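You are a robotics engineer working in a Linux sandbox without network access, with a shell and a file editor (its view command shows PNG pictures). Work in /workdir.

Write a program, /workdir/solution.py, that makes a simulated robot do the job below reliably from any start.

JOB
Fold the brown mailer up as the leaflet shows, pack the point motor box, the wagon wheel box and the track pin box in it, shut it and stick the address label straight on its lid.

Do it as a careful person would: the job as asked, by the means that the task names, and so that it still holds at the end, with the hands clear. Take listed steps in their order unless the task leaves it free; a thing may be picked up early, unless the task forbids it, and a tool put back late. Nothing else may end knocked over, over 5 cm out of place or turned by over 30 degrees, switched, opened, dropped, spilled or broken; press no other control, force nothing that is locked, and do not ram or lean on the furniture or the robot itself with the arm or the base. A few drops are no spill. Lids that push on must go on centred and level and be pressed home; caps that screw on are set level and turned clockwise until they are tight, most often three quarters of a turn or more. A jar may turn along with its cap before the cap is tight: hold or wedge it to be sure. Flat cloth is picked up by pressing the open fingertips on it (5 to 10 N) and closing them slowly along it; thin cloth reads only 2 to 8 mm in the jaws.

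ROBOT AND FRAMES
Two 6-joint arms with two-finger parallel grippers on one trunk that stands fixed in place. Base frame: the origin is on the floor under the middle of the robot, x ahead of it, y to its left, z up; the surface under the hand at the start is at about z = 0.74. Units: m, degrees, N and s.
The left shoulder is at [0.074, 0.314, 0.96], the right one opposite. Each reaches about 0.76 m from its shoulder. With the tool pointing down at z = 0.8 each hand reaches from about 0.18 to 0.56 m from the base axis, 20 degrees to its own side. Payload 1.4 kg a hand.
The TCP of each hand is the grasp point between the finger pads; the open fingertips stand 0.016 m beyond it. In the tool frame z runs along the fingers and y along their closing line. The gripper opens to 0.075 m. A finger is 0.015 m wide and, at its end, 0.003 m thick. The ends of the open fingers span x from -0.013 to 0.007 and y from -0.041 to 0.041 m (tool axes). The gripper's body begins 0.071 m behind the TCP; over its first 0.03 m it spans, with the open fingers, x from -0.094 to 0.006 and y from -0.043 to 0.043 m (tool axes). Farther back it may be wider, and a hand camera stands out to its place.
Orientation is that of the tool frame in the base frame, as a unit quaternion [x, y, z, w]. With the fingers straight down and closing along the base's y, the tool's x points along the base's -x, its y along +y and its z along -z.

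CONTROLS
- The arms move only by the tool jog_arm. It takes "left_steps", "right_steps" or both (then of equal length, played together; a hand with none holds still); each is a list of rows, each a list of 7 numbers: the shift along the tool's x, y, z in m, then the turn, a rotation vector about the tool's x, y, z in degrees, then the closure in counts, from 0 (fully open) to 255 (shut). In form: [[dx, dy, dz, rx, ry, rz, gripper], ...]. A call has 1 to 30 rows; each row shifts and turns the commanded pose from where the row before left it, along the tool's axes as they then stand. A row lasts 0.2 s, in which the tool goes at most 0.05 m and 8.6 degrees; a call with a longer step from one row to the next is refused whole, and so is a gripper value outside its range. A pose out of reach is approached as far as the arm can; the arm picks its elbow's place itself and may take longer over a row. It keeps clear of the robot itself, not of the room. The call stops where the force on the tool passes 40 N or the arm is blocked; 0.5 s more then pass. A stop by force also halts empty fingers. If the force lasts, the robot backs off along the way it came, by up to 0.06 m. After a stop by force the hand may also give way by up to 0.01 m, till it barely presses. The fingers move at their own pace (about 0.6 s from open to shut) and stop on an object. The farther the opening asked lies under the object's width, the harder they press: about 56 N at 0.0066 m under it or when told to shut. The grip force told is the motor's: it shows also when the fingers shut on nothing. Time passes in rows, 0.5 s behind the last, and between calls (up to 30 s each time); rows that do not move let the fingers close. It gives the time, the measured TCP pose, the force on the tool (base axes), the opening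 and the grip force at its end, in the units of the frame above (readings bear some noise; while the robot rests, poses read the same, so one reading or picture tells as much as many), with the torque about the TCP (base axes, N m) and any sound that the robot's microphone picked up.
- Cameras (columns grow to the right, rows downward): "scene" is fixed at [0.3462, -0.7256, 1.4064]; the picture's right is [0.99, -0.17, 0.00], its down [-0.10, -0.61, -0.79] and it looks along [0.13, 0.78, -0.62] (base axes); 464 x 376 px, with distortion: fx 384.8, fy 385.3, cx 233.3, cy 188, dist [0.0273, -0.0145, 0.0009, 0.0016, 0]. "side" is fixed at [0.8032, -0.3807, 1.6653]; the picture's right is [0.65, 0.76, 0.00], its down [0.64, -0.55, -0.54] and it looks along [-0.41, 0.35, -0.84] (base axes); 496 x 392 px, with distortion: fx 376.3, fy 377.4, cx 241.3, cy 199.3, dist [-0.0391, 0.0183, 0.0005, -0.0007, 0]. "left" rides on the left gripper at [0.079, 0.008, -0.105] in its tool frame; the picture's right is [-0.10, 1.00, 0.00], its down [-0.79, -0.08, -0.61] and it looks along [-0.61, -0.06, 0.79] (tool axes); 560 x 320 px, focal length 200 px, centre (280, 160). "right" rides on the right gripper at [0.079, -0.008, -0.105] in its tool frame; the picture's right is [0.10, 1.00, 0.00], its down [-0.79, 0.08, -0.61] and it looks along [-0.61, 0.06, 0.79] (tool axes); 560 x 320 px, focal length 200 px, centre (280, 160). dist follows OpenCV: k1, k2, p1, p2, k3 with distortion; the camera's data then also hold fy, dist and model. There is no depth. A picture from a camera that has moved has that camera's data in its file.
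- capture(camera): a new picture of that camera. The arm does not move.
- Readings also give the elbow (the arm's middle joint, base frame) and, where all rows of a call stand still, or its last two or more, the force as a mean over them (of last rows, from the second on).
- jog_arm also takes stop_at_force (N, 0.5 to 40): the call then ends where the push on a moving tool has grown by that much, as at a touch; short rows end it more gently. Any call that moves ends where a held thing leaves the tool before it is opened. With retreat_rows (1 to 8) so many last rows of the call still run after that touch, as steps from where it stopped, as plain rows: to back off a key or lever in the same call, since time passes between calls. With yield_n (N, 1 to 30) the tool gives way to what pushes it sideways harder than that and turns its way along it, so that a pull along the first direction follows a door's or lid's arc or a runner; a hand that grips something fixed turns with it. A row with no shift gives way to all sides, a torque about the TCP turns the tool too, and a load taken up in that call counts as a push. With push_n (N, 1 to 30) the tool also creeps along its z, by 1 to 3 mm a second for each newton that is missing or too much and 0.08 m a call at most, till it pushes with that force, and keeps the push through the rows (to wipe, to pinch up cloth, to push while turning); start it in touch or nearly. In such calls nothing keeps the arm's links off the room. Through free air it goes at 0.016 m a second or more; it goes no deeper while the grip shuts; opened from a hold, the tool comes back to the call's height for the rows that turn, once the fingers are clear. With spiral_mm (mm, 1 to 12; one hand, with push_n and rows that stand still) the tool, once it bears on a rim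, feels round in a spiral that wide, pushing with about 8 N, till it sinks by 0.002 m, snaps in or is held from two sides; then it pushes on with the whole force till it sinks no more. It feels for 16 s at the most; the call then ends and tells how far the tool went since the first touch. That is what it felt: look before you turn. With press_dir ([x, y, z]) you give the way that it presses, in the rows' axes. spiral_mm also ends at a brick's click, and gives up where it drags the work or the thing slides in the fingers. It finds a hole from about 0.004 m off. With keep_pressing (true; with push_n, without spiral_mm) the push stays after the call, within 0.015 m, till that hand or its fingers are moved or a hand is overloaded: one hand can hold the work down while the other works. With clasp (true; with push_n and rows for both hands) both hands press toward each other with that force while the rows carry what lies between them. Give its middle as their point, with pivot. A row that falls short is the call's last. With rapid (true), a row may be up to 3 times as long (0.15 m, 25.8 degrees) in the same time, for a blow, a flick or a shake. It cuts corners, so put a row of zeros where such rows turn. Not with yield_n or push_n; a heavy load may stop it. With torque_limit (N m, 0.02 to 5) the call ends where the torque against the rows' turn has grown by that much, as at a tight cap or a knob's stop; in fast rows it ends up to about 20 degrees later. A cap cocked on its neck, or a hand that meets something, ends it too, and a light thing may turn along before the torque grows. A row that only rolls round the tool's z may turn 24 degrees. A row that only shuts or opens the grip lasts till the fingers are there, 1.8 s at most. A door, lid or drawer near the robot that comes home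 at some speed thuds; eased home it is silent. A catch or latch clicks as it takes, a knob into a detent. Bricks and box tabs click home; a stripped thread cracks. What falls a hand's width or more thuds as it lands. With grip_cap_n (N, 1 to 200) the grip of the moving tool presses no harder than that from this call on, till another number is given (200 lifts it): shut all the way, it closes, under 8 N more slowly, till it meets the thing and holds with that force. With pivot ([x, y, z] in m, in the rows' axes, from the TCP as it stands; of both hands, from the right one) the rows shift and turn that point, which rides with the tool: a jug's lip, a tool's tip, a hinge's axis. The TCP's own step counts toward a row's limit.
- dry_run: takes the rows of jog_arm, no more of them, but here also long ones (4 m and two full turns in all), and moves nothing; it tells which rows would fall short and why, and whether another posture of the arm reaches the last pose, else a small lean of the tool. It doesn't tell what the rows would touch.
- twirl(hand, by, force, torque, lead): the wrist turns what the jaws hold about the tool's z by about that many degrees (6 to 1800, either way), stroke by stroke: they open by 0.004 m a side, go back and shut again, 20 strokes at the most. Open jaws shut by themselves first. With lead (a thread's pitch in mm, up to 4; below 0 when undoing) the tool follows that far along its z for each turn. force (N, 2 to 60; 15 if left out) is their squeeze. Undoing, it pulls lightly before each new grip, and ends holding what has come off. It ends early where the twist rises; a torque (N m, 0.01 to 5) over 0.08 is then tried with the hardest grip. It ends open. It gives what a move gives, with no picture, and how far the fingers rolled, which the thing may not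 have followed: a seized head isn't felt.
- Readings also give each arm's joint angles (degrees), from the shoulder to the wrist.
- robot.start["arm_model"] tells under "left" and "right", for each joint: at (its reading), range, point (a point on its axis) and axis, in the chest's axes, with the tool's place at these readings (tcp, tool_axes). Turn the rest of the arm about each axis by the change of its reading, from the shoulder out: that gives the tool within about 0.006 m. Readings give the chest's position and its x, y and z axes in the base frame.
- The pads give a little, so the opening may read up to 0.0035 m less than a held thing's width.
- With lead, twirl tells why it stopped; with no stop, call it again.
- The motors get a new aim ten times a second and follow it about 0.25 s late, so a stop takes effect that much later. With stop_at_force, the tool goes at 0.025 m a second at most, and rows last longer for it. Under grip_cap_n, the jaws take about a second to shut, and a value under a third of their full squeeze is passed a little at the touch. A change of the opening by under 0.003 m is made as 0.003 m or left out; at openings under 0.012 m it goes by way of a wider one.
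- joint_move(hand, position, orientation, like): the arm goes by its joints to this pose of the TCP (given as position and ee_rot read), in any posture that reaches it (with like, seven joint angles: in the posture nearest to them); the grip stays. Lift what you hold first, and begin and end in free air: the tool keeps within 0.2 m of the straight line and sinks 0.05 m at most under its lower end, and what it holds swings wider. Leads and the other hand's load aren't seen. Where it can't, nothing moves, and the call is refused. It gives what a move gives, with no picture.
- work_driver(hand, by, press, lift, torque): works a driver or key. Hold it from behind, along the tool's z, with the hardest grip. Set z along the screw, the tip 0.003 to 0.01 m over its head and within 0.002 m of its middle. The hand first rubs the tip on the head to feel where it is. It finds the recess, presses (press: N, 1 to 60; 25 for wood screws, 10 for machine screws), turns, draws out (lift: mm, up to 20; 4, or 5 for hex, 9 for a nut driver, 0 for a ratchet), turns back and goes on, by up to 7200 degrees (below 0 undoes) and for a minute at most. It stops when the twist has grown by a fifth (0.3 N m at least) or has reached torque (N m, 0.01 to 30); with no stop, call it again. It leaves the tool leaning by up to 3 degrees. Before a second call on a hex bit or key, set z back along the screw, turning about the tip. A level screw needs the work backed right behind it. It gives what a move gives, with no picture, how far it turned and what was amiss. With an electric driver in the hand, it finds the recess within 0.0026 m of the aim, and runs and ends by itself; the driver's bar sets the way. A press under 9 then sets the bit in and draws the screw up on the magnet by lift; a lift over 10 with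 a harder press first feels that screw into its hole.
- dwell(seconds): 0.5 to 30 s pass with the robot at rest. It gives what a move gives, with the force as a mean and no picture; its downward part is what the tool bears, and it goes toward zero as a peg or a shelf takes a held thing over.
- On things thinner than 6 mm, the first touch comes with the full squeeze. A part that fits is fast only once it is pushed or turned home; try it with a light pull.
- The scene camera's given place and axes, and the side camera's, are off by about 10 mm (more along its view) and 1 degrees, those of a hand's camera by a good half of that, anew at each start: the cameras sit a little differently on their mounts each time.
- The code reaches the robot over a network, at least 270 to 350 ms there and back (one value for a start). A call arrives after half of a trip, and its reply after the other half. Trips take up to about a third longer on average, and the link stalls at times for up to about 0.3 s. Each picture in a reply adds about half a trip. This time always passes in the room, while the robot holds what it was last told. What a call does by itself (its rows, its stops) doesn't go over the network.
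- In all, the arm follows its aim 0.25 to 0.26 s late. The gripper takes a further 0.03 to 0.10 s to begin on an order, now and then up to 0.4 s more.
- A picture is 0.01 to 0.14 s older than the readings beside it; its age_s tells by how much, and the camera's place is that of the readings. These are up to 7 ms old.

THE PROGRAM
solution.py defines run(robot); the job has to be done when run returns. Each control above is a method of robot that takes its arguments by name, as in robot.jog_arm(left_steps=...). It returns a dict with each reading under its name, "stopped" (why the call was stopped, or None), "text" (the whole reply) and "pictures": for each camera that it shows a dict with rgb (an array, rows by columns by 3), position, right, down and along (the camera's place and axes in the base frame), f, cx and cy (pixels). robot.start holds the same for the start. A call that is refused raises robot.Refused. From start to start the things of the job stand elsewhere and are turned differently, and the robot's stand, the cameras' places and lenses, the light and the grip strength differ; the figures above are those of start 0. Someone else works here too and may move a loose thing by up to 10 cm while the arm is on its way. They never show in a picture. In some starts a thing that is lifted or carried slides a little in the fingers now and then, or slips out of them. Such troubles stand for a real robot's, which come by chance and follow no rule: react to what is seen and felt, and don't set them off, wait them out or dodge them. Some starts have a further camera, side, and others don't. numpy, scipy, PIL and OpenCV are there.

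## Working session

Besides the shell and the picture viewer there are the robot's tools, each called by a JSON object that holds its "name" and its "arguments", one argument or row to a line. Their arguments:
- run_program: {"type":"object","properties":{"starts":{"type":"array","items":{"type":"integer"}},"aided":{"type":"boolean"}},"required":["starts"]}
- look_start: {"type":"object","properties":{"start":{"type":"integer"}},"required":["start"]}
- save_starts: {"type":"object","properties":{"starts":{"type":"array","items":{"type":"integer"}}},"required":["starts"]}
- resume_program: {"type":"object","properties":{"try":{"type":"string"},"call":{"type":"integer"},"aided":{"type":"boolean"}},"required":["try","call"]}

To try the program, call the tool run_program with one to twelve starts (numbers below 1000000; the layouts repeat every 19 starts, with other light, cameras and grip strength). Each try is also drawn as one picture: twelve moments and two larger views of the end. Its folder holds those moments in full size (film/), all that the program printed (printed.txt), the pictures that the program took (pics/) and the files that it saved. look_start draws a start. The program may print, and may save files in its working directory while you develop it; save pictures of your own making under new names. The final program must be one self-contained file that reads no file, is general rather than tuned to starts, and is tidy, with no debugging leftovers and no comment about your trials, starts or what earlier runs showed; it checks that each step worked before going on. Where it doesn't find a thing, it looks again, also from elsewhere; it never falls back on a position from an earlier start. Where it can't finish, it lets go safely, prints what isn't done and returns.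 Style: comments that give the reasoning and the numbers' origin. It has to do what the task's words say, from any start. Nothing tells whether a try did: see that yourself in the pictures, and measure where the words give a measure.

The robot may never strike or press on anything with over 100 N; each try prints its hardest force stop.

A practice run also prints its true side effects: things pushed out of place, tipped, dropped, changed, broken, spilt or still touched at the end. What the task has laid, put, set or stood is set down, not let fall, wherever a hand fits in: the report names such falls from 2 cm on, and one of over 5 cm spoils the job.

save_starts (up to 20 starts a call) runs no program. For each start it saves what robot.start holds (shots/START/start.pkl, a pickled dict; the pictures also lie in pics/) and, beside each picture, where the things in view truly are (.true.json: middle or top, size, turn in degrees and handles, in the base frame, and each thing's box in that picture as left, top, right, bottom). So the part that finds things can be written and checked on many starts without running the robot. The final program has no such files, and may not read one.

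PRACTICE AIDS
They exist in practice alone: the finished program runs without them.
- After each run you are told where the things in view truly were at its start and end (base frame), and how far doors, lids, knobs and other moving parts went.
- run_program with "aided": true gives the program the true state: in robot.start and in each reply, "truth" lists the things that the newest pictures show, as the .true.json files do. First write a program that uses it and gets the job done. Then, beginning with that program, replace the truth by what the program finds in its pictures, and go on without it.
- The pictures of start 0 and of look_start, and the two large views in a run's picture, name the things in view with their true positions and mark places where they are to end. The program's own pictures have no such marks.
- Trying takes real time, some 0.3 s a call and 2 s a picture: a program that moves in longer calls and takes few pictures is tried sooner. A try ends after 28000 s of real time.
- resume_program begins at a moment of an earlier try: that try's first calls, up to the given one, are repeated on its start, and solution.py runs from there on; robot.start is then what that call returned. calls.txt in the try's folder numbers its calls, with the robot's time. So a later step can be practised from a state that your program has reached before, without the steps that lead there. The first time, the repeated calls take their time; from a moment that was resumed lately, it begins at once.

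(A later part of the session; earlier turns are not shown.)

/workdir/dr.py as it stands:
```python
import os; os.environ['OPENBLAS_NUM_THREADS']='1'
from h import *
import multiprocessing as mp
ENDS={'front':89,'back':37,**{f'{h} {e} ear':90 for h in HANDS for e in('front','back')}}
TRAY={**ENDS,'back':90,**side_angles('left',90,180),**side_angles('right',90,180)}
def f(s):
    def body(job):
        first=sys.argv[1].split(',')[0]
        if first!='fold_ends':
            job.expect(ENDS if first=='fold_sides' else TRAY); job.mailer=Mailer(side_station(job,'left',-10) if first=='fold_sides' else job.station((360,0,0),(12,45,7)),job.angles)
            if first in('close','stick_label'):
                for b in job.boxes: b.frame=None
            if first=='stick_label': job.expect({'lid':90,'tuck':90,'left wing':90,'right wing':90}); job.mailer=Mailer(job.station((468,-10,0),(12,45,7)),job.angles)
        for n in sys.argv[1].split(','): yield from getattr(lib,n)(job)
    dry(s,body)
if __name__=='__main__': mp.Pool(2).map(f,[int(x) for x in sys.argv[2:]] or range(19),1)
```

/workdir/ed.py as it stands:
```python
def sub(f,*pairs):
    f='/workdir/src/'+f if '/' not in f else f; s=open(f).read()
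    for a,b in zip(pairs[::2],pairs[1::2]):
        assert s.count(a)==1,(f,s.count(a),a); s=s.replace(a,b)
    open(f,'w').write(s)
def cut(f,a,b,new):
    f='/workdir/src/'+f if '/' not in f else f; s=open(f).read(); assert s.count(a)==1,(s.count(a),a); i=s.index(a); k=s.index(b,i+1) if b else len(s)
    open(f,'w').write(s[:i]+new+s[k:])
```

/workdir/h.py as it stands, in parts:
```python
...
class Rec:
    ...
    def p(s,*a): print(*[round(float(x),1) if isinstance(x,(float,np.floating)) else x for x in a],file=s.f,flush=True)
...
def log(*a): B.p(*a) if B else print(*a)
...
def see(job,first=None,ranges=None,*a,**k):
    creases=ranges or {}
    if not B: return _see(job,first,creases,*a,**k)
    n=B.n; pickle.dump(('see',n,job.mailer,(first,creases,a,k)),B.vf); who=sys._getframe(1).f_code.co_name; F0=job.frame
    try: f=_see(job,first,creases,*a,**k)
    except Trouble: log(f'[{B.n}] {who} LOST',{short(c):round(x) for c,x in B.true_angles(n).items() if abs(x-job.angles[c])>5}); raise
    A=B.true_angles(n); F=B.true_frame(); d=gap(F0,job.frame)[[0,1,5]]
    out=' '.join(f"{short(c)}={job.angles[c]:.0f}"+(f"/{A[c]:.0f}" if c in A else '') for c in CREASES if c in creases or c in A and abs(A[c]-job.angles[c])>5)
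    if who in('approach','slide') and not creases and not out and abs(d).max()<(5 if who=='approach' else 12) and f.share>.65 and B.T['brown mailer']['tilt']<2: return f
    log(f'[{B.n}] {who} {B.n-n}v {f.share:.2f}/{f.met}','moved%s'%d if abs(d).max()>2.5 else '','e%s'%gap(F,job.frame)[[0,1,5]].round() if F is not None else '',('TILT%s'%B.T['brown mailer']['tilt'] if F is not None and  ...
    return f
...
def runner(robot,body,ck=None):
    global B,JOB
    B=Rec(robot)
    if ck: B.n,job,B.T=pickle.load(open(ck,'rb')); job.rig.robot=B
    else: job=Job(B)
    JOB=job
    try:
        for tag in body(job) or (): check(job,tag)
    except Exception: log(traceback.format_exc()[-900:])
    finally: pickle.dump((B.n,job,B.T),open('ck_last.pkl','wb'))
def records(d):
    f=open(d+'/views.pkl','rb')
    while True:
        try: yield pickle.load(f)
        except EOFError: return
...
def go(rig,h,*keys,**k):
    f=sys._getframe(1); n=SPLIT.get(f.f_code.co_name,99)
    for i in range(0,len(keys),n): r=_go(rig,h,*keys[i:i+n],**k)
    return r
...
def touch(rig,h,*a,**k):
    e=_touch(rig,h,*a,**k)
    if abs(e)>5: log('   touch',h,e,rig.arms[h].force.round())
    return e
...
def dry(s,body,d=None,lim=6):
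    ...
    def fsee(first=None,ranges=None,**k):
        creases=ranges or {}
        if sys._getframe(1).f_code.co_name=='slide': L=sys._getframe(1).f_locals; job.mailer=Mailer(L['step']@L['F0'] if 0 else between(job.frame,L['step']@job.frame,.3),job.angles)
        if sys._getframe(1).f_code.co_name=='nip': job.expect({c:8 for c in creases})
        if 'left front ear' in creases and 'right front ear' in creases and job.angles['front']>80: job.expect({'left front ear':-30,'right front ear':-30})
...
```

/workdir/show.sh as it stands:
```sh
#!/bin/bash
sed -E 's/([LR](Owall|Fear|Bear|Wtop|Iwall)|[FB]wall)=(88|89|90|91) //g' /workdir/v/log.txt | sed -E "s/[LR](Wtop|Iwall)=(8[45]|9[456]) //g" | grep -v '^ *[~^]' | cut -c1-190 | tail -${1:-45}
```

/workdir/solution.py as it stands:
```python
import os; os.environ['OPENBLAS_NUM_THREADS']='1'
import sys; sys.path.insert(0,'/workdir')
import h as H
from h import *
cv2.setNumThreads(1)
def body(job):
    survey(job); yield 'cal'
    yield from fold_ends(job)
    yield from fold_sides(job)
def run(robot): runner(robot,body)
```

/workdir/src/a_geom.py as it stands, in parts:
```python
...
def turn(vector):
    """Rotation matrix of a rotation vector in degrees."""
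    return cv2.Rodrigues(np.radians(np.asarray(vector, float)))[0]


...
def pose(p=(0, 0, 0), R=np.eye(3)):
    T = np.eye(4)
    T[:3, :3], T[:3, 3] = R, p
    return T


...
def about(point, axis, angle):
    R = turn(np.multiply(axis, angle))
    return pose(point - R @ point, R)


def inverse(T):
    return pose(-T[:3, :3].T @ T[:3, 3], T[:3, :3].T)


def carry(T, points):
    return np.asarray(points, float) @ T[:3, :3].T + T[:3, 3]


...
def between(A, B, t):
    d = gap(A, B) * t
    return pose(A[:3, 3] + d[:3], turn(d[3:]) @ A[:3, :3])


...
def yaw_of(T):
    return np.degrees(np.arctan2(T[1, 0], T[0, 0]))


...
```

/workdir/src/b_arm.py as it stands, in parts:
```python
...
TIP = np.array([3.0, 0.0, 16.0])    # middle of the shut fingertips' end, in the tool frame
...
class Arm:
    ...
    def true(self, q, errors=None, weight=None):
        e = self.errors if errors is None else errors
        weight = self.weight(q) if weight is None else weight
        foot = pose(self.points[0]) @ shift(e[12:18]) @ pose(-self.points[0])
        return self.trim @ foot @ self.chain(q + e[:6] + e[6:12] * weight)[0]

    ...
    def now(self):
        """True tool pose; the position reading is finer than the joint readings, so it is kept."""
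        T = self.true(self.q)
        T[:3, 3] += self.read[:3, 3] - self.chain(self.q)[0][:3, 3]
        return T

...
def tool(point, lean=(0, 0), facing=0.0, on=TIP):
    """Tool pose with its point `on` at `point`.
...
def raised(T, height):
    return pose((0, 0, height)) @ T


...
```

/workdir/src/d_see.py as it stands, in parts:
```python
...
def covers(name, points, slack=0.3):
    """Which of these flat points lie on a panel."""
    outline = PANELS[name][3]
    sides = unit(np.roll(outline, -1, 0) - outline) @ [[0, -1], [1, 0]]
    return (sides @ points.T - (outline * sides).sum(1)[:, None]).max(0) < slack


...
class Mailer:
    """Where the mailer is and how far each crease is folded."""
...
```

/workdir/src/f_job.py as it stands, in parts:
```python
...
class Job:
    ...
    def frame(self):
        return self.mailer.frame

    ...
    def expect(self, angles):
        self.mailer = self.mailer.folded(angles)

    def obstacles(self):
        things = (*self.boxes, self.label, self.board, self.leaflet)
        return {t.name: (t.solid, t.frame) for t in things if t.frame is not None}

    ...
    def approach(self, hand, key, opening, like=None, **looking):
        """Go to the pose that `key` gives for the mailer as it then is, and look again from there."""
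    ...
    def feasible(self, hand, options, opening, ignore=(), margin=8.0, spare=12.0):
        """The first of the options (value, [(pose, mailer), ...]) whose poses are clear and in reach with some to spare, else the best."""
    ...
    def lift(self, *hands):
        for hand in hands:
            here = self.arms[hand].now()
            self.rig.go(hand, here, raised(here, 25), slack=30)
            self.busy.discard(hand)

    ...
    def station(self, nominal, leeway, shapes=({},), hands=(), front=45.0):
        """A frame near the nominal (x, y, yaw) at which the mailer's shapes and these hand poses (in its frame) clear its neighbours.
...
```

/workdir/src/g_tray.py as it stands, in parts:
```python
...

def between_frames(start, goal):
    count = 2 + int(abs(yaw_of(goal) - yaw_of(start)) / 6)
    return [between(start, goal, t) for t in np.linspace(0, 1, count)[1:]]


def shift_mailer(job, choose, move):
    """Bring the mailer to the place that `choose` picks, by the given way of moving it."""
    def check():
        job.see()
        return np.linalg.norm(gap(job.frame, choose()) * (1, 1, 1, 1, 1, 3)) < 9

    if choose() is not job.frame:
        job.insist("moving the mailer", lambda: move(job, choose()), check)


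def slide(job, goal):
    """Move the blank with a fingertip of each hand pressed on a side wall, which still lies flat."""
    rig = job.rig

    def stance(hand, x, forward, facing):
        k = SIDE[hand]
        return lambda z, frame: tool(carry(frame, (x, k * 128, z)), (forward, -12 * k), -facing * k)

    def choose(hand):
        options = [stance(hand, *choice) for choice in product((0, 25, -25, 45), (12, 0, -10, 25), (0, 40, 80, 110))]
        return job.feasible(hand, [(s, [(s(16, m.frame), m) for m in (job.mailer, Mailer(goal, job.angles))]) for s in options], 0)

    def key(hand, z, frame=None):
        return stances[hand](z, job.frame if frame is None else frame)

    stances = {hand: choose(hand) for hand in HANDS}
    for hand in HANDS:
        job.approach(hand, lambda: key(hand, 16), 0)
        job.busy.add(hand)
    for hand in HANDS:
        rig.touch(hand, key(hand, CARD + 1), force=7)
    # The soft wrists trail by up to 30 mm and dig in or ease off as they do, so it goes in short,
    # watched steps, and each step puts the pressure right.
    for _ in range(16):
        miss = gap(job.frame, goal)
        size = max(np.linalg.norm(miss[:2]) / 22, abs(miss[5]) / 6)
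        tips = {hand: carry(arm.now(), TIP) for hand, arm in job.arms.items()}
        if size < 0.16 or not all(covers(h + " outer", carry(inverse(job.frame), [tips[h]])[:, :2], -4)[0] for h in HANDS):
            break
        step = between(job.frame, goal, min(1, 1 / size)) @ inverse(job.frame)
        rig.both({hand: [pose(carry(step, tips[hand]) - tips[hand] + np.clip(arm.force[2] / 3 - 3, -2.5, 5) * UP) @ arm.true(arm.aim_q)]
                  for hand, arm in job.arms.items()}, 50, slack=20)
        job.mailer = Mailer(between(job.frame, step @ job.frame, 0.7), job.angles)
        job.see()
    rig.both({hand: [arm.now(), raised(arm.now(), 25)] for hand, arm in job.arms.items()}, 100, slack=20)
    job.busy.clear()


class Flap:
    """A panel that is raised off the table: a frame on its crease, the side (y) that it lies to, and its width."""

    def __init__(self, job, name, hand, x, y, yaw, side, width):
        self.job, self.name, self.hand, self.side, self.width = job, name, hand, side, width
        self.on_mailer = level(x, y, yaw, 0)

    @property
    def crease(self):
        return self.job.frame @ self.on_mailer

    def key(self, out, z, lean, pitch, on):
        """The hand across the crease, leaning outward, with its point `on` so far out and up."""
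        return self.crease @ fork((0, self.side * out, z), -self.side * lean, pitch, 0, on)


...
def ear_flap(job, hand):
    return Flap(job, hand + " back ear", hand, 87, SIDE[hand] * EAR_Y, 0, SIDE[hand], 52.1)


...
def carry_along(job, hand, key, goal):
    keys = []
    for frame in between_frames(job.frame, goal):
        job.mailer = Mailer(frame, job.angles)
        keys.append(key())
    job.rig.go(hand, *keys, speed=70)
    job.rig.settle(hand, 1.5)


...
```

```bash
cd /workdir; cat > mk <<'EOF'
#!/usr/bin/env python3
"""mk 'line; line' [RUN_START:tag]"""
import sys,pickle,re
ck=''
if len(sys.argv)>2:
    d,t=sys.argv[2].split(':'); p=f"/workdir/runs/{d.replace('_','_start')}/ck_{t}.pkl"; ck=f",{p!r}"
    print(d, [l for l in open(p.rsplit('/',1)[0]+'/log.txt') if l.startswith('CHECK '+t+' ')])
open('/workdir/solution.py','w').write("import os; os.environ['OPENBLAS_NUM_THREADS']='1'\nimport sys; sys.path.insert(0,'/workdir')\nimport h as H\nfrom h import *\ncv2.setNumThreads(1)\ndef body(job):\n"+''.join('    '+l+'\n' for l in sys.argv[1].split('\n'))+f"def run(robot): runner(robot,body{ck})\n")
EOF
chmod +x mk; sed -i "s/job.rig.robot=B$/job.rig.robot=B; job.__dict__.update({**Job(B).__dict__,**job.__dict__}); job.expect({})/" h.py; ./mk "H.SPY={'slide'}
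g=job.station((345,0,0),(18,40,7)); g=level(309,-50,0); slide(job,g); log(job.frame[:2,3])" 077_25:cal
```

```text
077_25 ['CHECK cal 33 55s cpu11 [261. -65.] -20\n']
```

{"name": "resume_program", "arguments": {
  "try": "077_start25",
  "call": 33,
  "aided": true
}}

```text
start 25: the program crashed; ended at 56 s after 0 calls; force stops 0; side effects: none; picture: runs/078_start25/film.png
truly, at the start (base frame, m): brown mailer middle [0.265, -0.067, 0.741], turned -111.0 degrees; point motor box middle [0.327, 0.282, 0.754], turned 124.0 degrees; brown mailer inside top [0.269, -0.068, 0.743], turned -111.0 degrees; wagon wheel box middle [0.395, 0.328, 0.754], turned 124.0 degrees; track pin box middle [0.463, 0.374, 0.754], turned 124.0 degrees; address label middle [0.375, -0.424, 0.815], turned -68.0 degrees; brown mailer front wall middle [0.179, -0.034, 0.741], turned to 0.0 degrees (shut 90.0, open 0.0); brown mailer back wall middle [0.352, -0.1, 0.741], turned to -0.0 degrees (shut 90.0, open 0.0); brown mailer left outer wall middle [0.311, 0.055, 0.741], turned to -0.0 degrees (shut 90.0, open 0.0); brown mailer left front ear middle [0.22, 0.073, 0.741], turned to -0.0 degrees (shut 90.0, open 0.0); brown mailer left back ear middle [0.392, 0.008, 0.741], turned to 0.0 degrees (shut 90.0, open 0.0); brown mailer right outer wall middle [0.219, -0.189, 0.741], turned to -0.0 degrees (shut 90.0, open 0.0); brown mailer left inner wall middle [0.339, 0.129, 0.741], turned to 0.0 degrees (shut 90.0, open 0.0); brown mailer left wall top middle [0.325, 0.092, 0.741], turned to 0.0 degrees (shut 90.0, open 0.0); brown mailer right back ear middle [0.31, -0.207, 0.741], turned to 0.0 degrees (shut 90.0, open 0.0); brown mailer right wall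 top middle [0.205, -0.226, 0.741], turned to 0.0 degrees (shut 90.0, open 0.0)
truly, at the end (base frame, m): brown mailer middle [0.265, -0.067, 0.741], turned -111.0 degrees; point motor box middle [0.327, 0.282, 0.754], turned 124.0 degrees; brown mailer inside top [0.269, -0.068, 0.743], turned -111.0 degrees; wagon wheel box middle [0.395, 0.328, 0.754], turned 124.0 degrees; track pin box middle [0.463, 0.374, 0.754], turned 124.0 degrees; address label middle [0.375, -0.424, 0.815], turned -68.0 degrees; order board middle [0.393, 0.327, 0.743], turned 124.0 degrees; label feeder middle [0.415, -0.407, 0.777], turned -68.0 degrees; brown mailer left inner wall middle [0.339, 0.129, 0.741], turned to 0.0 degrees (shut 90.0, open 0.0); brown mailer left wall top middle [0.325, 0.092, 0.741], turned to 0.0 degrees (shut 90.0, open 0.0); brown mailer right inner wall middle [0.191, -0.262, 0.741], turned to 0.0 degrees (shut 90.0, open 0.0); brown mailer left front ear middle [0.22, 0.073, 0.741], turned to -0.0 degrees (shut 90.0, open 0.0); brown mailer left outer wall middle [0.311, 0.055, 0.741], turned to -0.0 degrees (shut 90.0, open 0.0); brown mailer right wall top middle [0.205, -0.226, 0.741], turned to 0.0 degrees (shut 90.0, open 0.0); brown mailer right back ear middle [0.31, -0.207, 0.741], turned to 0.0 degrees (shut 90.0, open 0.0); brown mailer right outer wall middle [0.219, -0.189, 0.741], turned to -0.0 degrees (shut 90.0, open 0.0)
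truly, parts that move: brown mailer front wall turns from 90 (shut) to 0 (open) degrees: 0 at the start, 0 to 0 on the way, 0 at the end; brown mailer back wall turns from 90 (shut) to 0 (open) degrees: -0 at the start, -0 to -0 on the way, -0 at the end; brown mailer left outer wall turns from 90 (shut) to 0 (open) degrees: -0 at the start, -0 to -0 on the way, -0 at the end; brown mailer left front ear turns from 90 (shut) to 0 (open) degrees: -0 at the start, -0 to -0 on the way, -0 at the end; brown mailer left back ear turns from 90 (shut) to 0 (open) degrees: 0 at the start, 0 to 0 on the way, 0 at the end; brown mailer right outer wall turns from 90 (shut) to 0 (open) degrees: -0 at the start, -0 to -0 on the way, -0 at the end; brown mailer left inner wall turns from 90 (shut) to 0 (open) degrees: 0 at the start, 0 to 0 on the way, 0 at the end; brown mailer left wall top turns from 90 (shut) to 0 (open) degrees: 0 at the start, 0 to 0 on the way, 0 at the end
Traceback (most recent call last):
  File "solution.py", line 9, in run
    def run(robot): runner(robot,body,'/workdir/runs/077_start25/ck_cal.pkl')
                    ~~~~~~^^^^^^^^^^^^^^^^^^^^^^^^^^^^^^^^^^^^^^^^^^^^^^^^^^^
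  File "/workdir/h.py", line 68, in runner
    if ck: B.n,job,B.T=pickle.load(open(ck,'rb')); job.rig.robot=B; job.__dict__.update({**Job(B).__dict__,**job.__dict__}); job.expect({})
                                                                                           ~~~^^^
  File "/workdir/src/f_job.py", line 12, in __init__
    self.rig = Rig(robot)
               ~~~^^^^^^^
  File "/workdir/src/b_arm.py", line 205, in __init__
    self.arms = {h: Arm(h, robot.start) for h in HANDS}
                    ~~~^^^^^^^^^^^^^^^^
  File "/workdir/src/b_arm.py", line 57, in __init__
    self.lens = inverse(self.tool) @ View(start["pictures"][name]).told
                                          ~~~~~~~~~~~~~~~~~^^^^^^
KeyError: 'left'
```

```bash
cd /workdir; ./sl 78 30
```

```text
== 078_start25
```

```bash
cd /workdir; sed -i "s/{\*\*Job(B).__dict__,\*\*job.__dict__}/{'tipped':False,**job.__dict__}/" h.py
```

```text
(no output)
```

{"name": "resume_program", "arguments": {
  "try": "077_start25",
  "call": 33,
  "aided": true
}}

```text
start 25: the program ran to its end; ended at 94 s after 33 calls; force stops 0; side effects: none; picture: runs/079_start25/film.png
truly, at the start (base frame, m): brown mailer middle [0.265, -0.067, 0.741], turned -111.0 degrees; point motor box middle [0.327, 0.282, 0.754], turned 124.0 degrees; brown mailer inside top [0.269, -0.068, 0.743], turned -111.0 degrees; wagon wheel box middle [0.395, 0.328, 0.754], turned 124.0 degrees; track pin box middle [0.463, 0.374, 0.754], turned 124.0 degrees; address label middle [0.375, -0.424, 0.815], turned -68.0 degrees; brown mailer front wall middle [0.179, -0.034, 0.741], turned to 0.0 degrees (shut 90.0, open 0.0); brown mailer back wall middle [0.352, -0.1, 0.741], turned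 to -0.0 degrees (shut 90.0, open 0.0); brown mailer left outer wall middle [0.311, 0.055, 0.741], turned to -0.0 degrees (shut 90.0, open 0.0); brown mailer left front ear middle [0.22, 0.073, 0.741], turned to -0.0 degrees (shut 90.0, open 0.0); brown mailer left back ear middle [0.392, 0.008, 0.741], turned to 0.0 degrees (shut 90.0, open 0.0); brown mailer right outer wall middle [0.219, -0.189, 0.741], turned to -0.0 degrees (shut 90.0, open 0.0); brown mailer left inner wall middle [0.339, 0.129, 0.741], turned to 0.0 degrees (shut 90.0, open 0.0); brown mailer left wall top middle [0.325, 0.092, 0.741], turned to 0.0 degrees (shut 90.0, open 0.0); brown mailer right back ear middle [0.31, -0.207, 0.741], turned to 0.0 degrees (shut 90.0, open 0.0); brown mailer right wall top middle [0.205, -0.226, 0.741], turned to 0.0 degrees (shut 90.0, open 0.0)
truly, at the end (base frame, m): brown mailer middle [0.315, -0.053, 0.742], turned -93.0 degrees; point motor box middle [0.327, 0.282, 0.754], turned 124.0 degrees; brown mailer inside top [0.319, -0.054, 0.743], turned -93.0 degrees; wagon wheel box middle [0.395, 0.328, 0.754], turned 124.0 degrees; track pin box middle [0.463, 0.374, 0.754], turned 124.0 degrees; address label middle [0.375, -0.424, 0.815], turned -68.0 degrees; brown mailer left outer wall middle [0.321, 0.076, 0.741], turned to -0.0 degrees (shut 90.0, open 0.0); brown mailer right back ear middle [0.401, -0.173, 0.742], turned to 0.1 degrees (shut 90.0, open 0.0); brown mailer left wall top middle [0.322, 0.116, 0.742], turned to 0.2 degrees (shut 90.0, open 0.0); brown mailer right outer wall middle [0.309, -0.183, 0.741], turned to -0.0 degrees (shut 90.0, open 0.0); brown mailer left inner wall middle [0.324, 0.155, 0.742], turned to -0.0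 degrees (shut 90.0, open 0.0); brown mailer right wall top middle [0.307, -0.223, 0.742], turned to 0.1 degrees (shut 90.0, open 0.0); brown mailer left front ear middle [0.228, 0.066, 0.742], turned to 0.0 degrees (shut 90.0, open 0.0); brown mailer left back ear middle [0.411, 0.057, 0.742], turned to 0.0 degrees (shut 90.0, open 0.0); brown mailer right inner wall middle [0.305, -0.262, 0.742], turned to -0.0 degrees (shut 90.0, open 0.0); brown mailer back wall middle [0.408, -0.058, 0.742], turned to 0.0 degrees (shut 90.0, open 0.0)
truly, parts that move: brown mailer front wall turns from 90 (shut) to 0 (open) degrees: 0 at the start, 0 to 0 on the way, 0 at the end; brown mailer back wall turns from 90 (shut) to 0 (open) degrees: -0 at the start, -0 to -0 on the way, 0 at the end; brown mailer left outer wall turns from 90 (shut) to 0 (open) degrees: -0 at the start, -0 to -0 on the way, -0 at the end; brown mailer left front ear turns from 90 (shut) to 0 (open) degrees: -0 at the start, -0 to -0 on the way, 0 at the end; brown mailer left back ear turns from 90 (shut) to 0 (open) degrees: 0 at the start, 0 to 0 on the way, 0 at the end; brown mailer right outer wall turns from 90 (shut) to 0 (open) degrees: -0 at the start, -0 to -0 on the way, -0 at the end; brown mailer left inner wall turns from 90 (shut) to 0 (open) degrees: 0 at the start, 0 to 0 on the way, -0 at the end; brown mailer left wall top turns from 90 (shut) to 0 (open) degrees: 0 at the start, 0 to 0.2 on the way, 0.2 at the end
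```

```bash
cd /workdir; ./sl 79 30
```

```text
== 079_start25
 42 L43 l [-5 130 2] [-2 0 11] w0 g43 
 45 L43 r [25 -126 2] [0 -2 6] w0 g42 
 47 L53 l [-5 131 4] [-1 -2 7] w0 g43 
 50 L53 l [-5 137 4] [0 -2 5] w0 g43 slid[15 2 5]
 53 L53 l [-5 135 4] [0 -1 8] w0 g43 slid[10 2 3]
 56 L53 l [-8 136 4] [1 -2 5] w0 g43 slid[9 4 3]
 59 L53 l [-9 135 4] [1 -2 7] w0 g43 slid[7 2 3]
 62 L53 l [-14 135 4] [2 -2 7] w0 g42 slid[8 3 4]
 65 L57 l [-6 130 31] [0 -1 0] w0 g43 
[309.6 -50.5]
```

```bash
cd /workdir; cat > t36.py <<'EOF'
from h import *
job=pickle.load(open('runs/077_start25/ck_cal.pkl','rb'))[1]; job.tipped=False; job.expect({})
nips = [(ear_flap(job, hand).key(58, 0, 28, 0, TIP + (0, k * 27, 0)), 55) for hand, k in SIDE.items()]
nips = [(inverse(job.frame) @ T, w) for T, w in nips]
g=job.station((345,0,0),(18,40,7),hands=nips); print(g[:2,3],yaw_of(g),job.edge, {n:(T[:2,3].round(),round(yaw_of(T))) for n,(s,T) in job.obstacles().items()})
for r in records('runs/077_start25'):
    if r[0]=='see':
        job.mailer=Mailer(r[2].frame); g=job.station((345,0,0),(18,40,7),hands=nips); print(r[1],r[2].frame[:2,3].round(),round(yaw_of(r[2].frame)),r[3][0],'->',g[:2,3].round(),round(yaw_of(g)),end=' | ')
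EOF
python3 t36.py
```

```text
[304.5 -50. ] 0.0 122.04596214883551 {'point motor box': (array([317., 286.]), 125), 'wagon wheel box': (array([384., 333.]), 124), 'track pin box': (array([451., 383.]), 125), 'label': (array([ 378., -431.]), 23), 'board': (array([382., 332.]), 126), 'leaflet': (array([664.,  44.]), -13)}
34 [261. -65.] -20 left -> [304. -50.] 0 | 38 [260. -65.] -20 right -> [304. -50.] 0 | 48 [270. -62.] -16 None -> [304. -50.] 0 | 50 [273. -61.] -15 None -> [304. -50.] 0 | 52 [275. -60.] -14 None -> [304. -50.] 0 | 54 [283. -58.] -11 None -> [304. -50.] 0 | 56 [286. -58.] -12 None -> [304. -50.] 0 | 59 [287. -57.] -12 left -> [305. -47.] 1 | 65 [285. -58.] -11 right -> [304. -50.] 0 | 75 [293. -54.] -7 None -> [307. -44.] 0 | 77 [294. -54.] -7 None -> [307. -44.] 0 | 79 [297. -53.] -6 None -> [310. -43.] 1 | 81 [297. -53.] -6 None -> [310. -43.] 1 | 83 [289. -53.] -10 None -> [311. -43.] 6 | 86 [288. -54.] -10 left -> [306. -44.] 1 | 90 [288. -53.] -10 right -> [311. -43.] 1 | 101 [295. -49.] -5 None -> [304. -49.] 0 | 103 [296. -49.] -6 None -> [305. -49.] 0 | 105 [299. -48.] -4 None -> [308. -48.] 1 | 107 [291. -50.] -9 None -> [309. -50.] 4 | 110 [290. -50.] -9 left -> [308. -50.] 4 | 116 [289. -50.] -8 right -> [307. -40.] 0 | 131 [296. -50.] -4 None -> [305. -50.] 0 | 133 [297. -50.] -4 None -> [306. -50.] 1 | 135 [300. -50.] -3 None -> [309. -50.] 4 | 137 [293. -50.] -7 None -> [306. -50.] 4 | 
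```

```bash
cd /workdir; ls runs/077_start25; sed -n 41,56p runs/077_start25/calls.txt | cut -c1-200; ./mk "H.SPY={'slide'}
_b=Rig.both
def both(rig,keys,*a,**k):
    _b(rig,keys,*a,**k); r=rig.arms['right']; log('    R',carry(inverse(job.frame)@r.now(),TIP).round(1),r.force,carry(inverse(job.frame)@r.true(r.aim_q),TIP).round(1),r.q.round())
Rig.both=both
slide(job,level(304.5,-50,0)); log(job.frame[:2,3])" 077_25:cal
```

```text
calls.txt
ck_cal.pkl
ck_last.pkl
film
film.png
log.txt
pics
printed.txt
solution.py
views.pkl
41 77.8 s jog_arm
42 79.4 s jog_arm
43 80.4 s jog_arm
44 81.5 s jog_arm
45 83.0 s jog_arm
46 84.0 s jog_arm
47 85.1 s jog_arm
48 86.5 s jog_arm
49 86.9 s capture
50 88.7 s jog_arm
51 89.0 s capture
52 90.7 s jog_arm
53 91.2 s capture
54 92.8 s jog_arm
55 93.1 s capture
56 95.0 s jog_arm
077_25 ['CHECK cal 33 55s cpu11 [261. -65.] -20\n']
```

{"name": "resume_program", "arguments": {
  "try": "077_start25",
  "call": 33,
  "aided": true
}}

```text
start 25: the program ran to its end; ended at 91 s after 27 calls; force stops 0; side effects: none; picture: runs/080_start25/film.png
truly, at the start (base frame, m): brown mailer middle [0.265, -0.067, 0.741], turned -111.0 degrees; point motor box middle [0.327, 0.282, 0.754], turned 124.0 degrees; brown mailer inside top [0.269, -0.068, 0.743], turned -111.0 degrees; wagon wheel box middle [0.395, 0.328, 0.754], turned 124.0 degrees; track pin box middle [0.463, 0.374, 0.754], turned 124.0 degrees; address label middle [0.375, -0.424, 0.815], turned -68.0 degrees; brown mailer front wall middle [0.179, -0.034, 0.741], turned to 0.0 degrees (shut 90.0, open 0.0); brown mailer back wall middle [0.352, -0.1, 0.741], turned to -0.0 degrees (shut 90.0, open 0.0); brown mailer left outer wall middle [0.311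, 0.055, 0.741], turned to -0.0 degrees (shut 90.0, open 0.0); brown mailer left front ear middle [0.22, 0.073, 0.741], turned to -0.0 degrees (shut 90.0, open 0.0); brown mailer left back ear middle [0.392, 0.008, 0.741], turned to 0.0 degrees (shut 90.0, open 0.0); brown mailer right outer wall middle [0.219, -0.189, 0.741], turned to -0.0 degrees (shut 90.0, open 0.0); brown mailer left inner wall middle [0.339, 0.129, 0.741], turned to 0.0 degrees (shut 90.0, open 0.0); brown mailer left wall top middle [0.325, 0.092, 0.741], turned to 0.0 degrees (shut 90.0, open 0.0); brown mailer right back ear middle [0.31, -0.207, 0.741], turned to 0.0 degrees (shut 90.0, open 0.0); brown mailer right wall top middle [0.205, -0.226, 0.741], turned to 0.0 degrees (shut 90.0, open 0.0)
truly, at the end (base frame, m): brown mailer middle [0.312, -0.054, 0.741], turned -92.0 degrees; point motor box middle [0.327, 0.282, 0.754], turned 124.0 degrees; brown mailer inside top [0.316, -0.055, 0.743], turned -92.0 degrees; wagon wheel box middle [0.395, 0.328, 0.754], turned 124.0 degrees; track pin box middle [0.463, 0.374, 0.754], turned 124.0 degrees; address label middle [0.375, -0.424, 0.815], turned -68.0 degrees; brown mailer left outer wall middle [0.318, 0.075, 0.741], turned to -0.0 degrees (shut 90.0, open 0.0); brown mailer right back ear middle [0.399, -0.173, 0.742], turned to 0.1 degrees (shut 90.0, open 0.0); brown mailer left wall top middle [0.319, 0.115, 0.742], turned to 0.3 degrees (shut 90.0, open 0.0); brown mailer right outer wall middle [0.307, -0.184, 0.742], turned to 0.0 degrees (shut 90.0, open 0.0); brown mailer left inner wall middle [0.321, 0.154, 0.742], turned to -0.0 degrees (shut 90.0, open 0.0); brown mailer right wall top middle [0.305, -0.224, 0.742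], turned to 0.2 degrees (shut 90.0, open 0.0); brown mailer left front ear middle [0.226, 0.064, 0.742], turned to 0.0 degrees (shut 90.0, open 0.0); brown mailer left back ear middle [0.409, 0.057, 0.742], turned to 0.0 degrees (shut 90.0, open 0.0); brown mailer right inner wall middle [0.304, -0.263, 0.742], turned to -0.0 degrees (shut 90.0, open 0.0); brown mailer back wall middle [0.405, -0.058, 0.741], turned to 0.0 degrees (shut 90.0, open 0.0)
truly, parts that move: brown mailer front wall turns from 90 (shut) to 0 (open) degrees: 0 at the start, 0 to 0 on the way, 0 at the end; brown mailer back wall turns from 90 (shut) to 0 (open) degrees: -0 at the start, -0 to -0 on the way, 0 at the end; brown mailer left outer wall turns from 90 (shut) to 0 (open) degrees: -0 at the start, -0 to -0 on the way, -0 at the end; brown mailer left front ear turns from 90 (shut) to 0 (open) degrees: -0 at the start, -0 to -0 on the way, 0 at the end; brown mailer left back ear turns from 90 (shut) to 0 (open) degrees: 0 at the start, 0 to 0 on the way, 0 at the end; brown mailer right outer wall turns from 90 (shut) to 0 (open) degrees: -0 at the start, -0 to -0 on the way, 0 at the end; brown mailer left inner wall turns from 90 (shut) to 0 (open) degrees: 0 at the start, 0 to 0 on the way, -0 at the end; brown mailer left wall top turns from 90 (shut) to 0 (open) degrees: 0 at the start, 0 to 0.3 on the way, 0.3 at the end
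```

```bash
cd /workdir; ./sl 80 30
```

```text
== 080_start25
 44 L43 l [-7 132 2] [-3 1 8] w0 g43 
 46 L43 r [23 -128 3] [0 2 6] w0 g42 
 R [28.2 -127.3 3.9] [-3.9 0.7 5.4] [46.1 -117 2.2] [28 17 143 19 77 -49]
 R [50.4 -117.8 3.8] [-4.5 -1.8 8.6] [68.3 -106.3 1 ] [26 21 136 22 77 -52]
 R [57 -114.2 3.9] [-4.4 0.5 7.3] [75.5 -103.7 0.8] [25 25 130 25 78 -53]
 R [54.4 -117 3.2] [-4.6 0.8 8.4] [79.4 -103.7 0.3] [24 29 124 29 78 -54]
 R [65.2 -110.9 3.5] [-4.3 -1.9 8 ] [88.8 -98.4 0.1] [23 32 117 31 78 -54]
 R [69.2 -108.4 3.9] [-4.2 -1.2 6.7] [86.9 -100.5 0.3] [23 35 112 32 78 -54]
 R [57 -114.9 27.1] [0.5 0.9 0 ] [56.1 -115.1 28.9] [23 31 111 37 78 -54]
[306.8 -50.9]
```

```bash
cd /workdir; ./mk "rig=job.rig; h='right'; arm=job.arms[h]; job.park('left'); s=1
for roll,pitch,N,w in ((0,0,7,0),(12,0,7,0),(12,0,16,0),(0,15,7,0),(0,15,16,0),(0,-10,7,0),(25,10,7,0),(5,15,7,0),(0,15,7,40),(0,15,3,0)):
    K=lambda z,x=0:pose((x,0,0))@job.frame@fork((45,0,z),roll,pitch,0)
    job.approach(h,lambda:K(16),w); rig.touch(h,K(4),force=N); rig.look('scene'); F0=H.B.true_frame(); p0=carry(arm.now(),TIP); A=arm.true(arm.aim_q)
    rig.go(h,pose((0,s*(30+N),0))@A,speed=40); f=arm.force; p1=carry(arm.now(),TIP); rig.look('scene'); F1=H.B.true_frame(); job.lift(h)
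    log(roll,pitch,N,w,'tip',(p1-p0).round(),'card',(carry(F1@inverse(F0),p0)-p0).round(),f); s=-s" 080_25:last; tail -1 runs/080_start25/calls.txt
```

```text
080_25 []
60 90.8 s jog_arm
```

{"name": "resume_program", "arguments": {
  "try": "080_start25",
  "call": 60,
  "aided": true
}}

```text
start 25: the program ran to its end; ended at 245 s after 140 calls; force stops 0; side effects: none; picture: runs/081_start25/film.png
truly, at the start (base frame, m): brown mailer middle [0.265, -0.067, 0.741], turned -111.0 degrees; point motor box middle [0.327, 0.282, 0.754], turned 124.0 degrees; brown mailer inside top [0.269, -0.068, 0.743], turned -111.0 degrees; wagon wheel box middle [0.395, 0.328, 0.754], turned 124.0 degrees; track pin box middle [0.463, 0.374, 0.754], turned 124.0 degrees; address label middle [0.375, -0.424, 0.815], turned -68.0 degrees; brown mailer front wall middle [0.179, -0.034, 0.741], turned to 0.0 degrees (shut 90.0, open 0.0); brown mailer back wall middle [0.352, -0.1, 0.741], turned to -0.0 degrees (shut 90.0, open 0.0); brown mailer left outer wall middle [0.311, 0.055, 0.741], turned to -0.0 degrees (shut 90.0, open 0.0); brown mailer left front ear middle [0.22, 0.073, 0.741], turned to -0.0 degrees (shut 90.0, open 0.0); brown mailer left back ear middle [0.392, 0.008, 0.741], turned to 0.0 degrees (shut 90.0, open 0.0); brown mailer right outer wall middle [0.219, -0.189, 0.741], turned to -0.0 degrees (shut 90.0, open 0.0); brown mailer left inner wall middle [0.339, 0.129, 0.741], turned to 0.0 degrees (shut 90.0, open 0.0); brown mailer left wall top middle [0.325, 0.092, 0.741], turned to 0.0 degrees (shut 90.0, open 0.0); brown mailer right back ear middle [0.31, -0.207, 0.741], turned to 0.0 degrees (shut 90.0, open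 0.0); brown mailer right wall top middle [0.205, -0.226, 0.741], turned to 0.0 degrees (shut 90.0, open 0.0)
truly, at the end (base frame, m): brown mailer middle [0.314, -0.042, 0.742], turned -92.0 degrees; point motor box middle [0.327, 0.285, 0.754], turned 124.0 degrees; brown mailer inside top [0.318, -0.042, 0.743], turned -92.0 degrees; wagon wheel box middle [0.395, 0.33, 0.754], turned 124.0 degrees; track pin box middle [0.464, 0.375, 0.754], turned 124.0 degrees; address label middle [0.375, -0.424, 0.815], turned -68.0 degrees; brown mailer back wall middle [0.407, -0.045, 0.742], turned to -0.0 degrees (shut 90.0, open 0.0); brown mailer right back ear middle [0.402, -0.16, 0.742], turned to 0.2 degrees (shut 90.0, open 0.0); brown mailer right outer wall middle [0.31, -0.172, 0.742], turned to 0.0 degrees (shut 90.0, open 0.0); brown mailer left back ear middle [0.409, 0.07, 0.742], turned to 0.0 degrees (shut 90.0, open 0.0); brown mailer front wall middle [0.221, -0.039, 0.742], turned to 0.0 degrees (shut 90.0, open 0.0); brown mailer lid middle [0.498, -0.047, 0.741], turned to -0.0 degrees (shut 90.0, open 0.0); brown mailer left outer wall middle [0.318, 0.088, 0.742], turned to -0.0 degrees (shut 90.0, open 0.0); brown mailer right wall top middle [0.309, -0.212, 0.742], turned to 0.2 degrees (shut 90.0, open 0.0); brown mailer right front ear middle [0.219, -0.154, 0.742], turned to 0.0 degrees (shut 90.0, open 0.0); brown mailer right lid wing middle [0.495, -0.157, 0.742], turned to 0.1 degrees (shut 90.0, open 0.0)
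truly, parts that move: brown mailer front wall turns from 90 (shut) to 0 (open) degrees: 0 at the start, 0 to 0.1 on the way, 0 at the end; brown mailer back wall turns from 90 (shut) to 0 (open) degrees: -0 at the start, -0 to -0 on the way, -0 at the end; brown mailer left outer wall turns from 90 (shut) to 0 (open) degrees: -0 at the start, -0 to 0.1 on the way, -0 at the end; brown mailer left front ear turns from 90 (shut) to 0 (open) degrees: -0 at the start, -0 to -0 on the way, 0 at the end; brown mailer left back ear turns from 90 (shut) to 0 (open) degrees: 0 at the start, 0 to 0 on the way, 0 at the end; brown mailer right outer wall turns from 90 (shut) to 0 (open) degrees: -0 at the start, -0 to 0.1 on the way, 0 at the end; brown mailer left inner wall turns from 90 (shut) to 0 (open) degrees: 0 at the start, 0 to 0 on the way, -0 at the end; brown mailer left wall top turns from 90 (shut) to 0 (open) degrees: 0 at the start, 0 to 0.3 on the way, 0.2 at the end
```

```bash
cd /workdir; ./sl 81 30 '*' approach
```

```text
== 081_start25
0 0 7 0 tip [-4 26 0] card [-2 17 0] [1.4 -3.3 10.5]
12 0 7 0 tip [2 -25 1] card [0 -16 0] [0.2 3.4 4.6]
12 0 16 0 tip [-4 27 0] card [-3 20 0] [1.4 -6.1 15.5]
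0 15 7 0 tip [5 -21 0] card [2 -14 0] [0.6 2.6 5.6]
0 15 16 0 tip [-3 19 0] card [0 11 0] [0.1 -5.8 12 ]
0 -10 7 0 tip [-1 -27 0] card [-3 -20 0] [2.1 3.2 5.4]
25 10 7 0 tip [1 33 0] card [3 28 0] [-1.5 -5 9.5]
5 15 7 0 tip [5 -21 0] card [3 -14 0] [0.7 3.2 5.8]
0 15 7 40 tip [-1 22 1] card [1 13 0] [-1.2 -5.5 10.3]
0 15 3 0 tip [3 -20 0] card [2 -13 0] [0.3 2.3 5.7]
```

```bash
cd /workdir; cat > e1.py <<'EOF'
from ed import *
cut('g_tray.py','def slide(job, goal):','class Flap','''def slide(job, goal):
    """Move the blank by fingertips pressed on its side walls, which still lie flat.

    A fingertip grips card only a little better than card grips the table. So one hand drives and
    presses hard; the other is only a light pivot, for as long as the blank has to turn.
    """
    spots = {hand: (0, 128 * k, 0) for hand, k in SIDE.items()}
    pivot, driver = sorted(HANDS, key=lambda h: np.linalg.norm(carry(goal, spots[h]) - carry(job.frame, spots[h])))
    rig, arm = job.rig, job.arms[driver]

    def turned():
        return about(carry(job.frame, spots[pivot]), UP, gap(job.frame, goal)[5]) @ job.frame

    def press(hand, force, frames):
        k = SIDE[hand]
        keys = [tool((x, k * 128, 0), (forward, -12 * k), -facing * k)
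                for x, forward, facing in product((0, 20, -20, 40), (12, 0, -10, 25), (0, 40, 80, 110))]
        mailers = [Mailer(frame, job.angles) for frame in frames]
        key = job.feasible(hand, [(T, [(raised(m.frame @ T, 16), m) for m in mailers]) for T in keys], 0)
        job.approach(hand, lambda: raised(job.frame @ key, 16), 0)
        job.busy.add(hand)
        rig.touch(hand, raised(job.frame @ key, CARD + 1), force=force)

    def drive(target):
        """The soft wrist trails by up to 30 mm and digs in or eases off as it does: hence short, watched steps."""
        for _ in range(10):
            tip = carry(arm.now(), TIP)
            on_card = carry(inverse(job.frame), tip)
            way = carry(target(), on_card) - tip
            if np.linalg.norm(way) < 4 or not covers(driver + " outer", on_card[None, :2], 3)[0]:
                return
            share = min(1, 28 / np.linalg.norm(way))
            rig.go(driver, pose(share * way + np.clip((arm.force[2] - 14) / 3, -2.5, 5) * UP) @ arm.true(arm.aim_q), speed=50, slack=20)
            job.mailer = Mailer(between(job.frame, target(), 0.7 * share), job.angles)
            job.see()

    turning = abs(gap(job.frame, goal)[5]) > 1.5
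    if turning:
        press(pivot, 5, [job.frame])
    press(driver, 14, [job.frame, turned(), goal])
    if turning:
        drive(turned)
        job.lift(pivot)
    drive(lambda: goal)
    job.lift(driver)


''')
cut('g_tray.py','def between_frames','def shift_mailer','')
sub('g_tray.py','''    keys = []
    for frame in between_frames(job.frame, goal):
        job.mailer = Mailer(frame, job.angles)
''','''    keys, start = [], job.frame
    for t in (0.25, 0.5, 0.75, 1):
        job.mailer = Mailer(between(start, goal, t), job.angles)
''')
sub('/workdir/h.py','''if sys._getframe(1).f_code.co_name=='slide': L=sys._getframe(1).f_locals; job.mailer=Mailer(L['step']@L['F0'] if 0 else between(job.frame,L['step']@job.frame,.3),job.angles)''',
'''if sys._getframe(1).f_code.co_name=='drive': L=sys._getframe(1).f_locals; job.mailer=Mailer(between(job.frame,L['target'](),.3*L['share']/(1-.7*L['share'])),job.angles)''',
"who in('approach','slide')","who in('approach','drive')")
EOF
python3 e1.py; timeout 570 python3 dr.py fold_ends 6 17 2 4 2>&1 | cut -c1-300;  ./mk "survey(job); yield 'cal'
yield from fold_ends(job)
H.SPY={'seat_wall'}
yield from fold_sides(job)"
```

```text
17 ears(354,-20,2) back(445,-101,2) front(445,-101,2) twisted(360,-40,0) | 
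6 ears(309,-50,-0) back(430,-11,-0) front(430,-11,-0) twisted(360,-70,-0) | Job.hold:l:left back ear=4 Job.lift:l:left back ear=4
2 ears(345,-0,0) back(426,-21,0) front(426,-21,0) twisted(360,-25,0) | Job.hold:l:left back ear=4 Job.lift:l:left back ear=4 Job.lift:l:other arm=4
4 ears(345,-0,-0) back(436,-0,-0) front(436,-0,-0) twisted(360,-10,-0) | Job.hold:r:right back ear=4 Job.lift:r:right back ear=4
```

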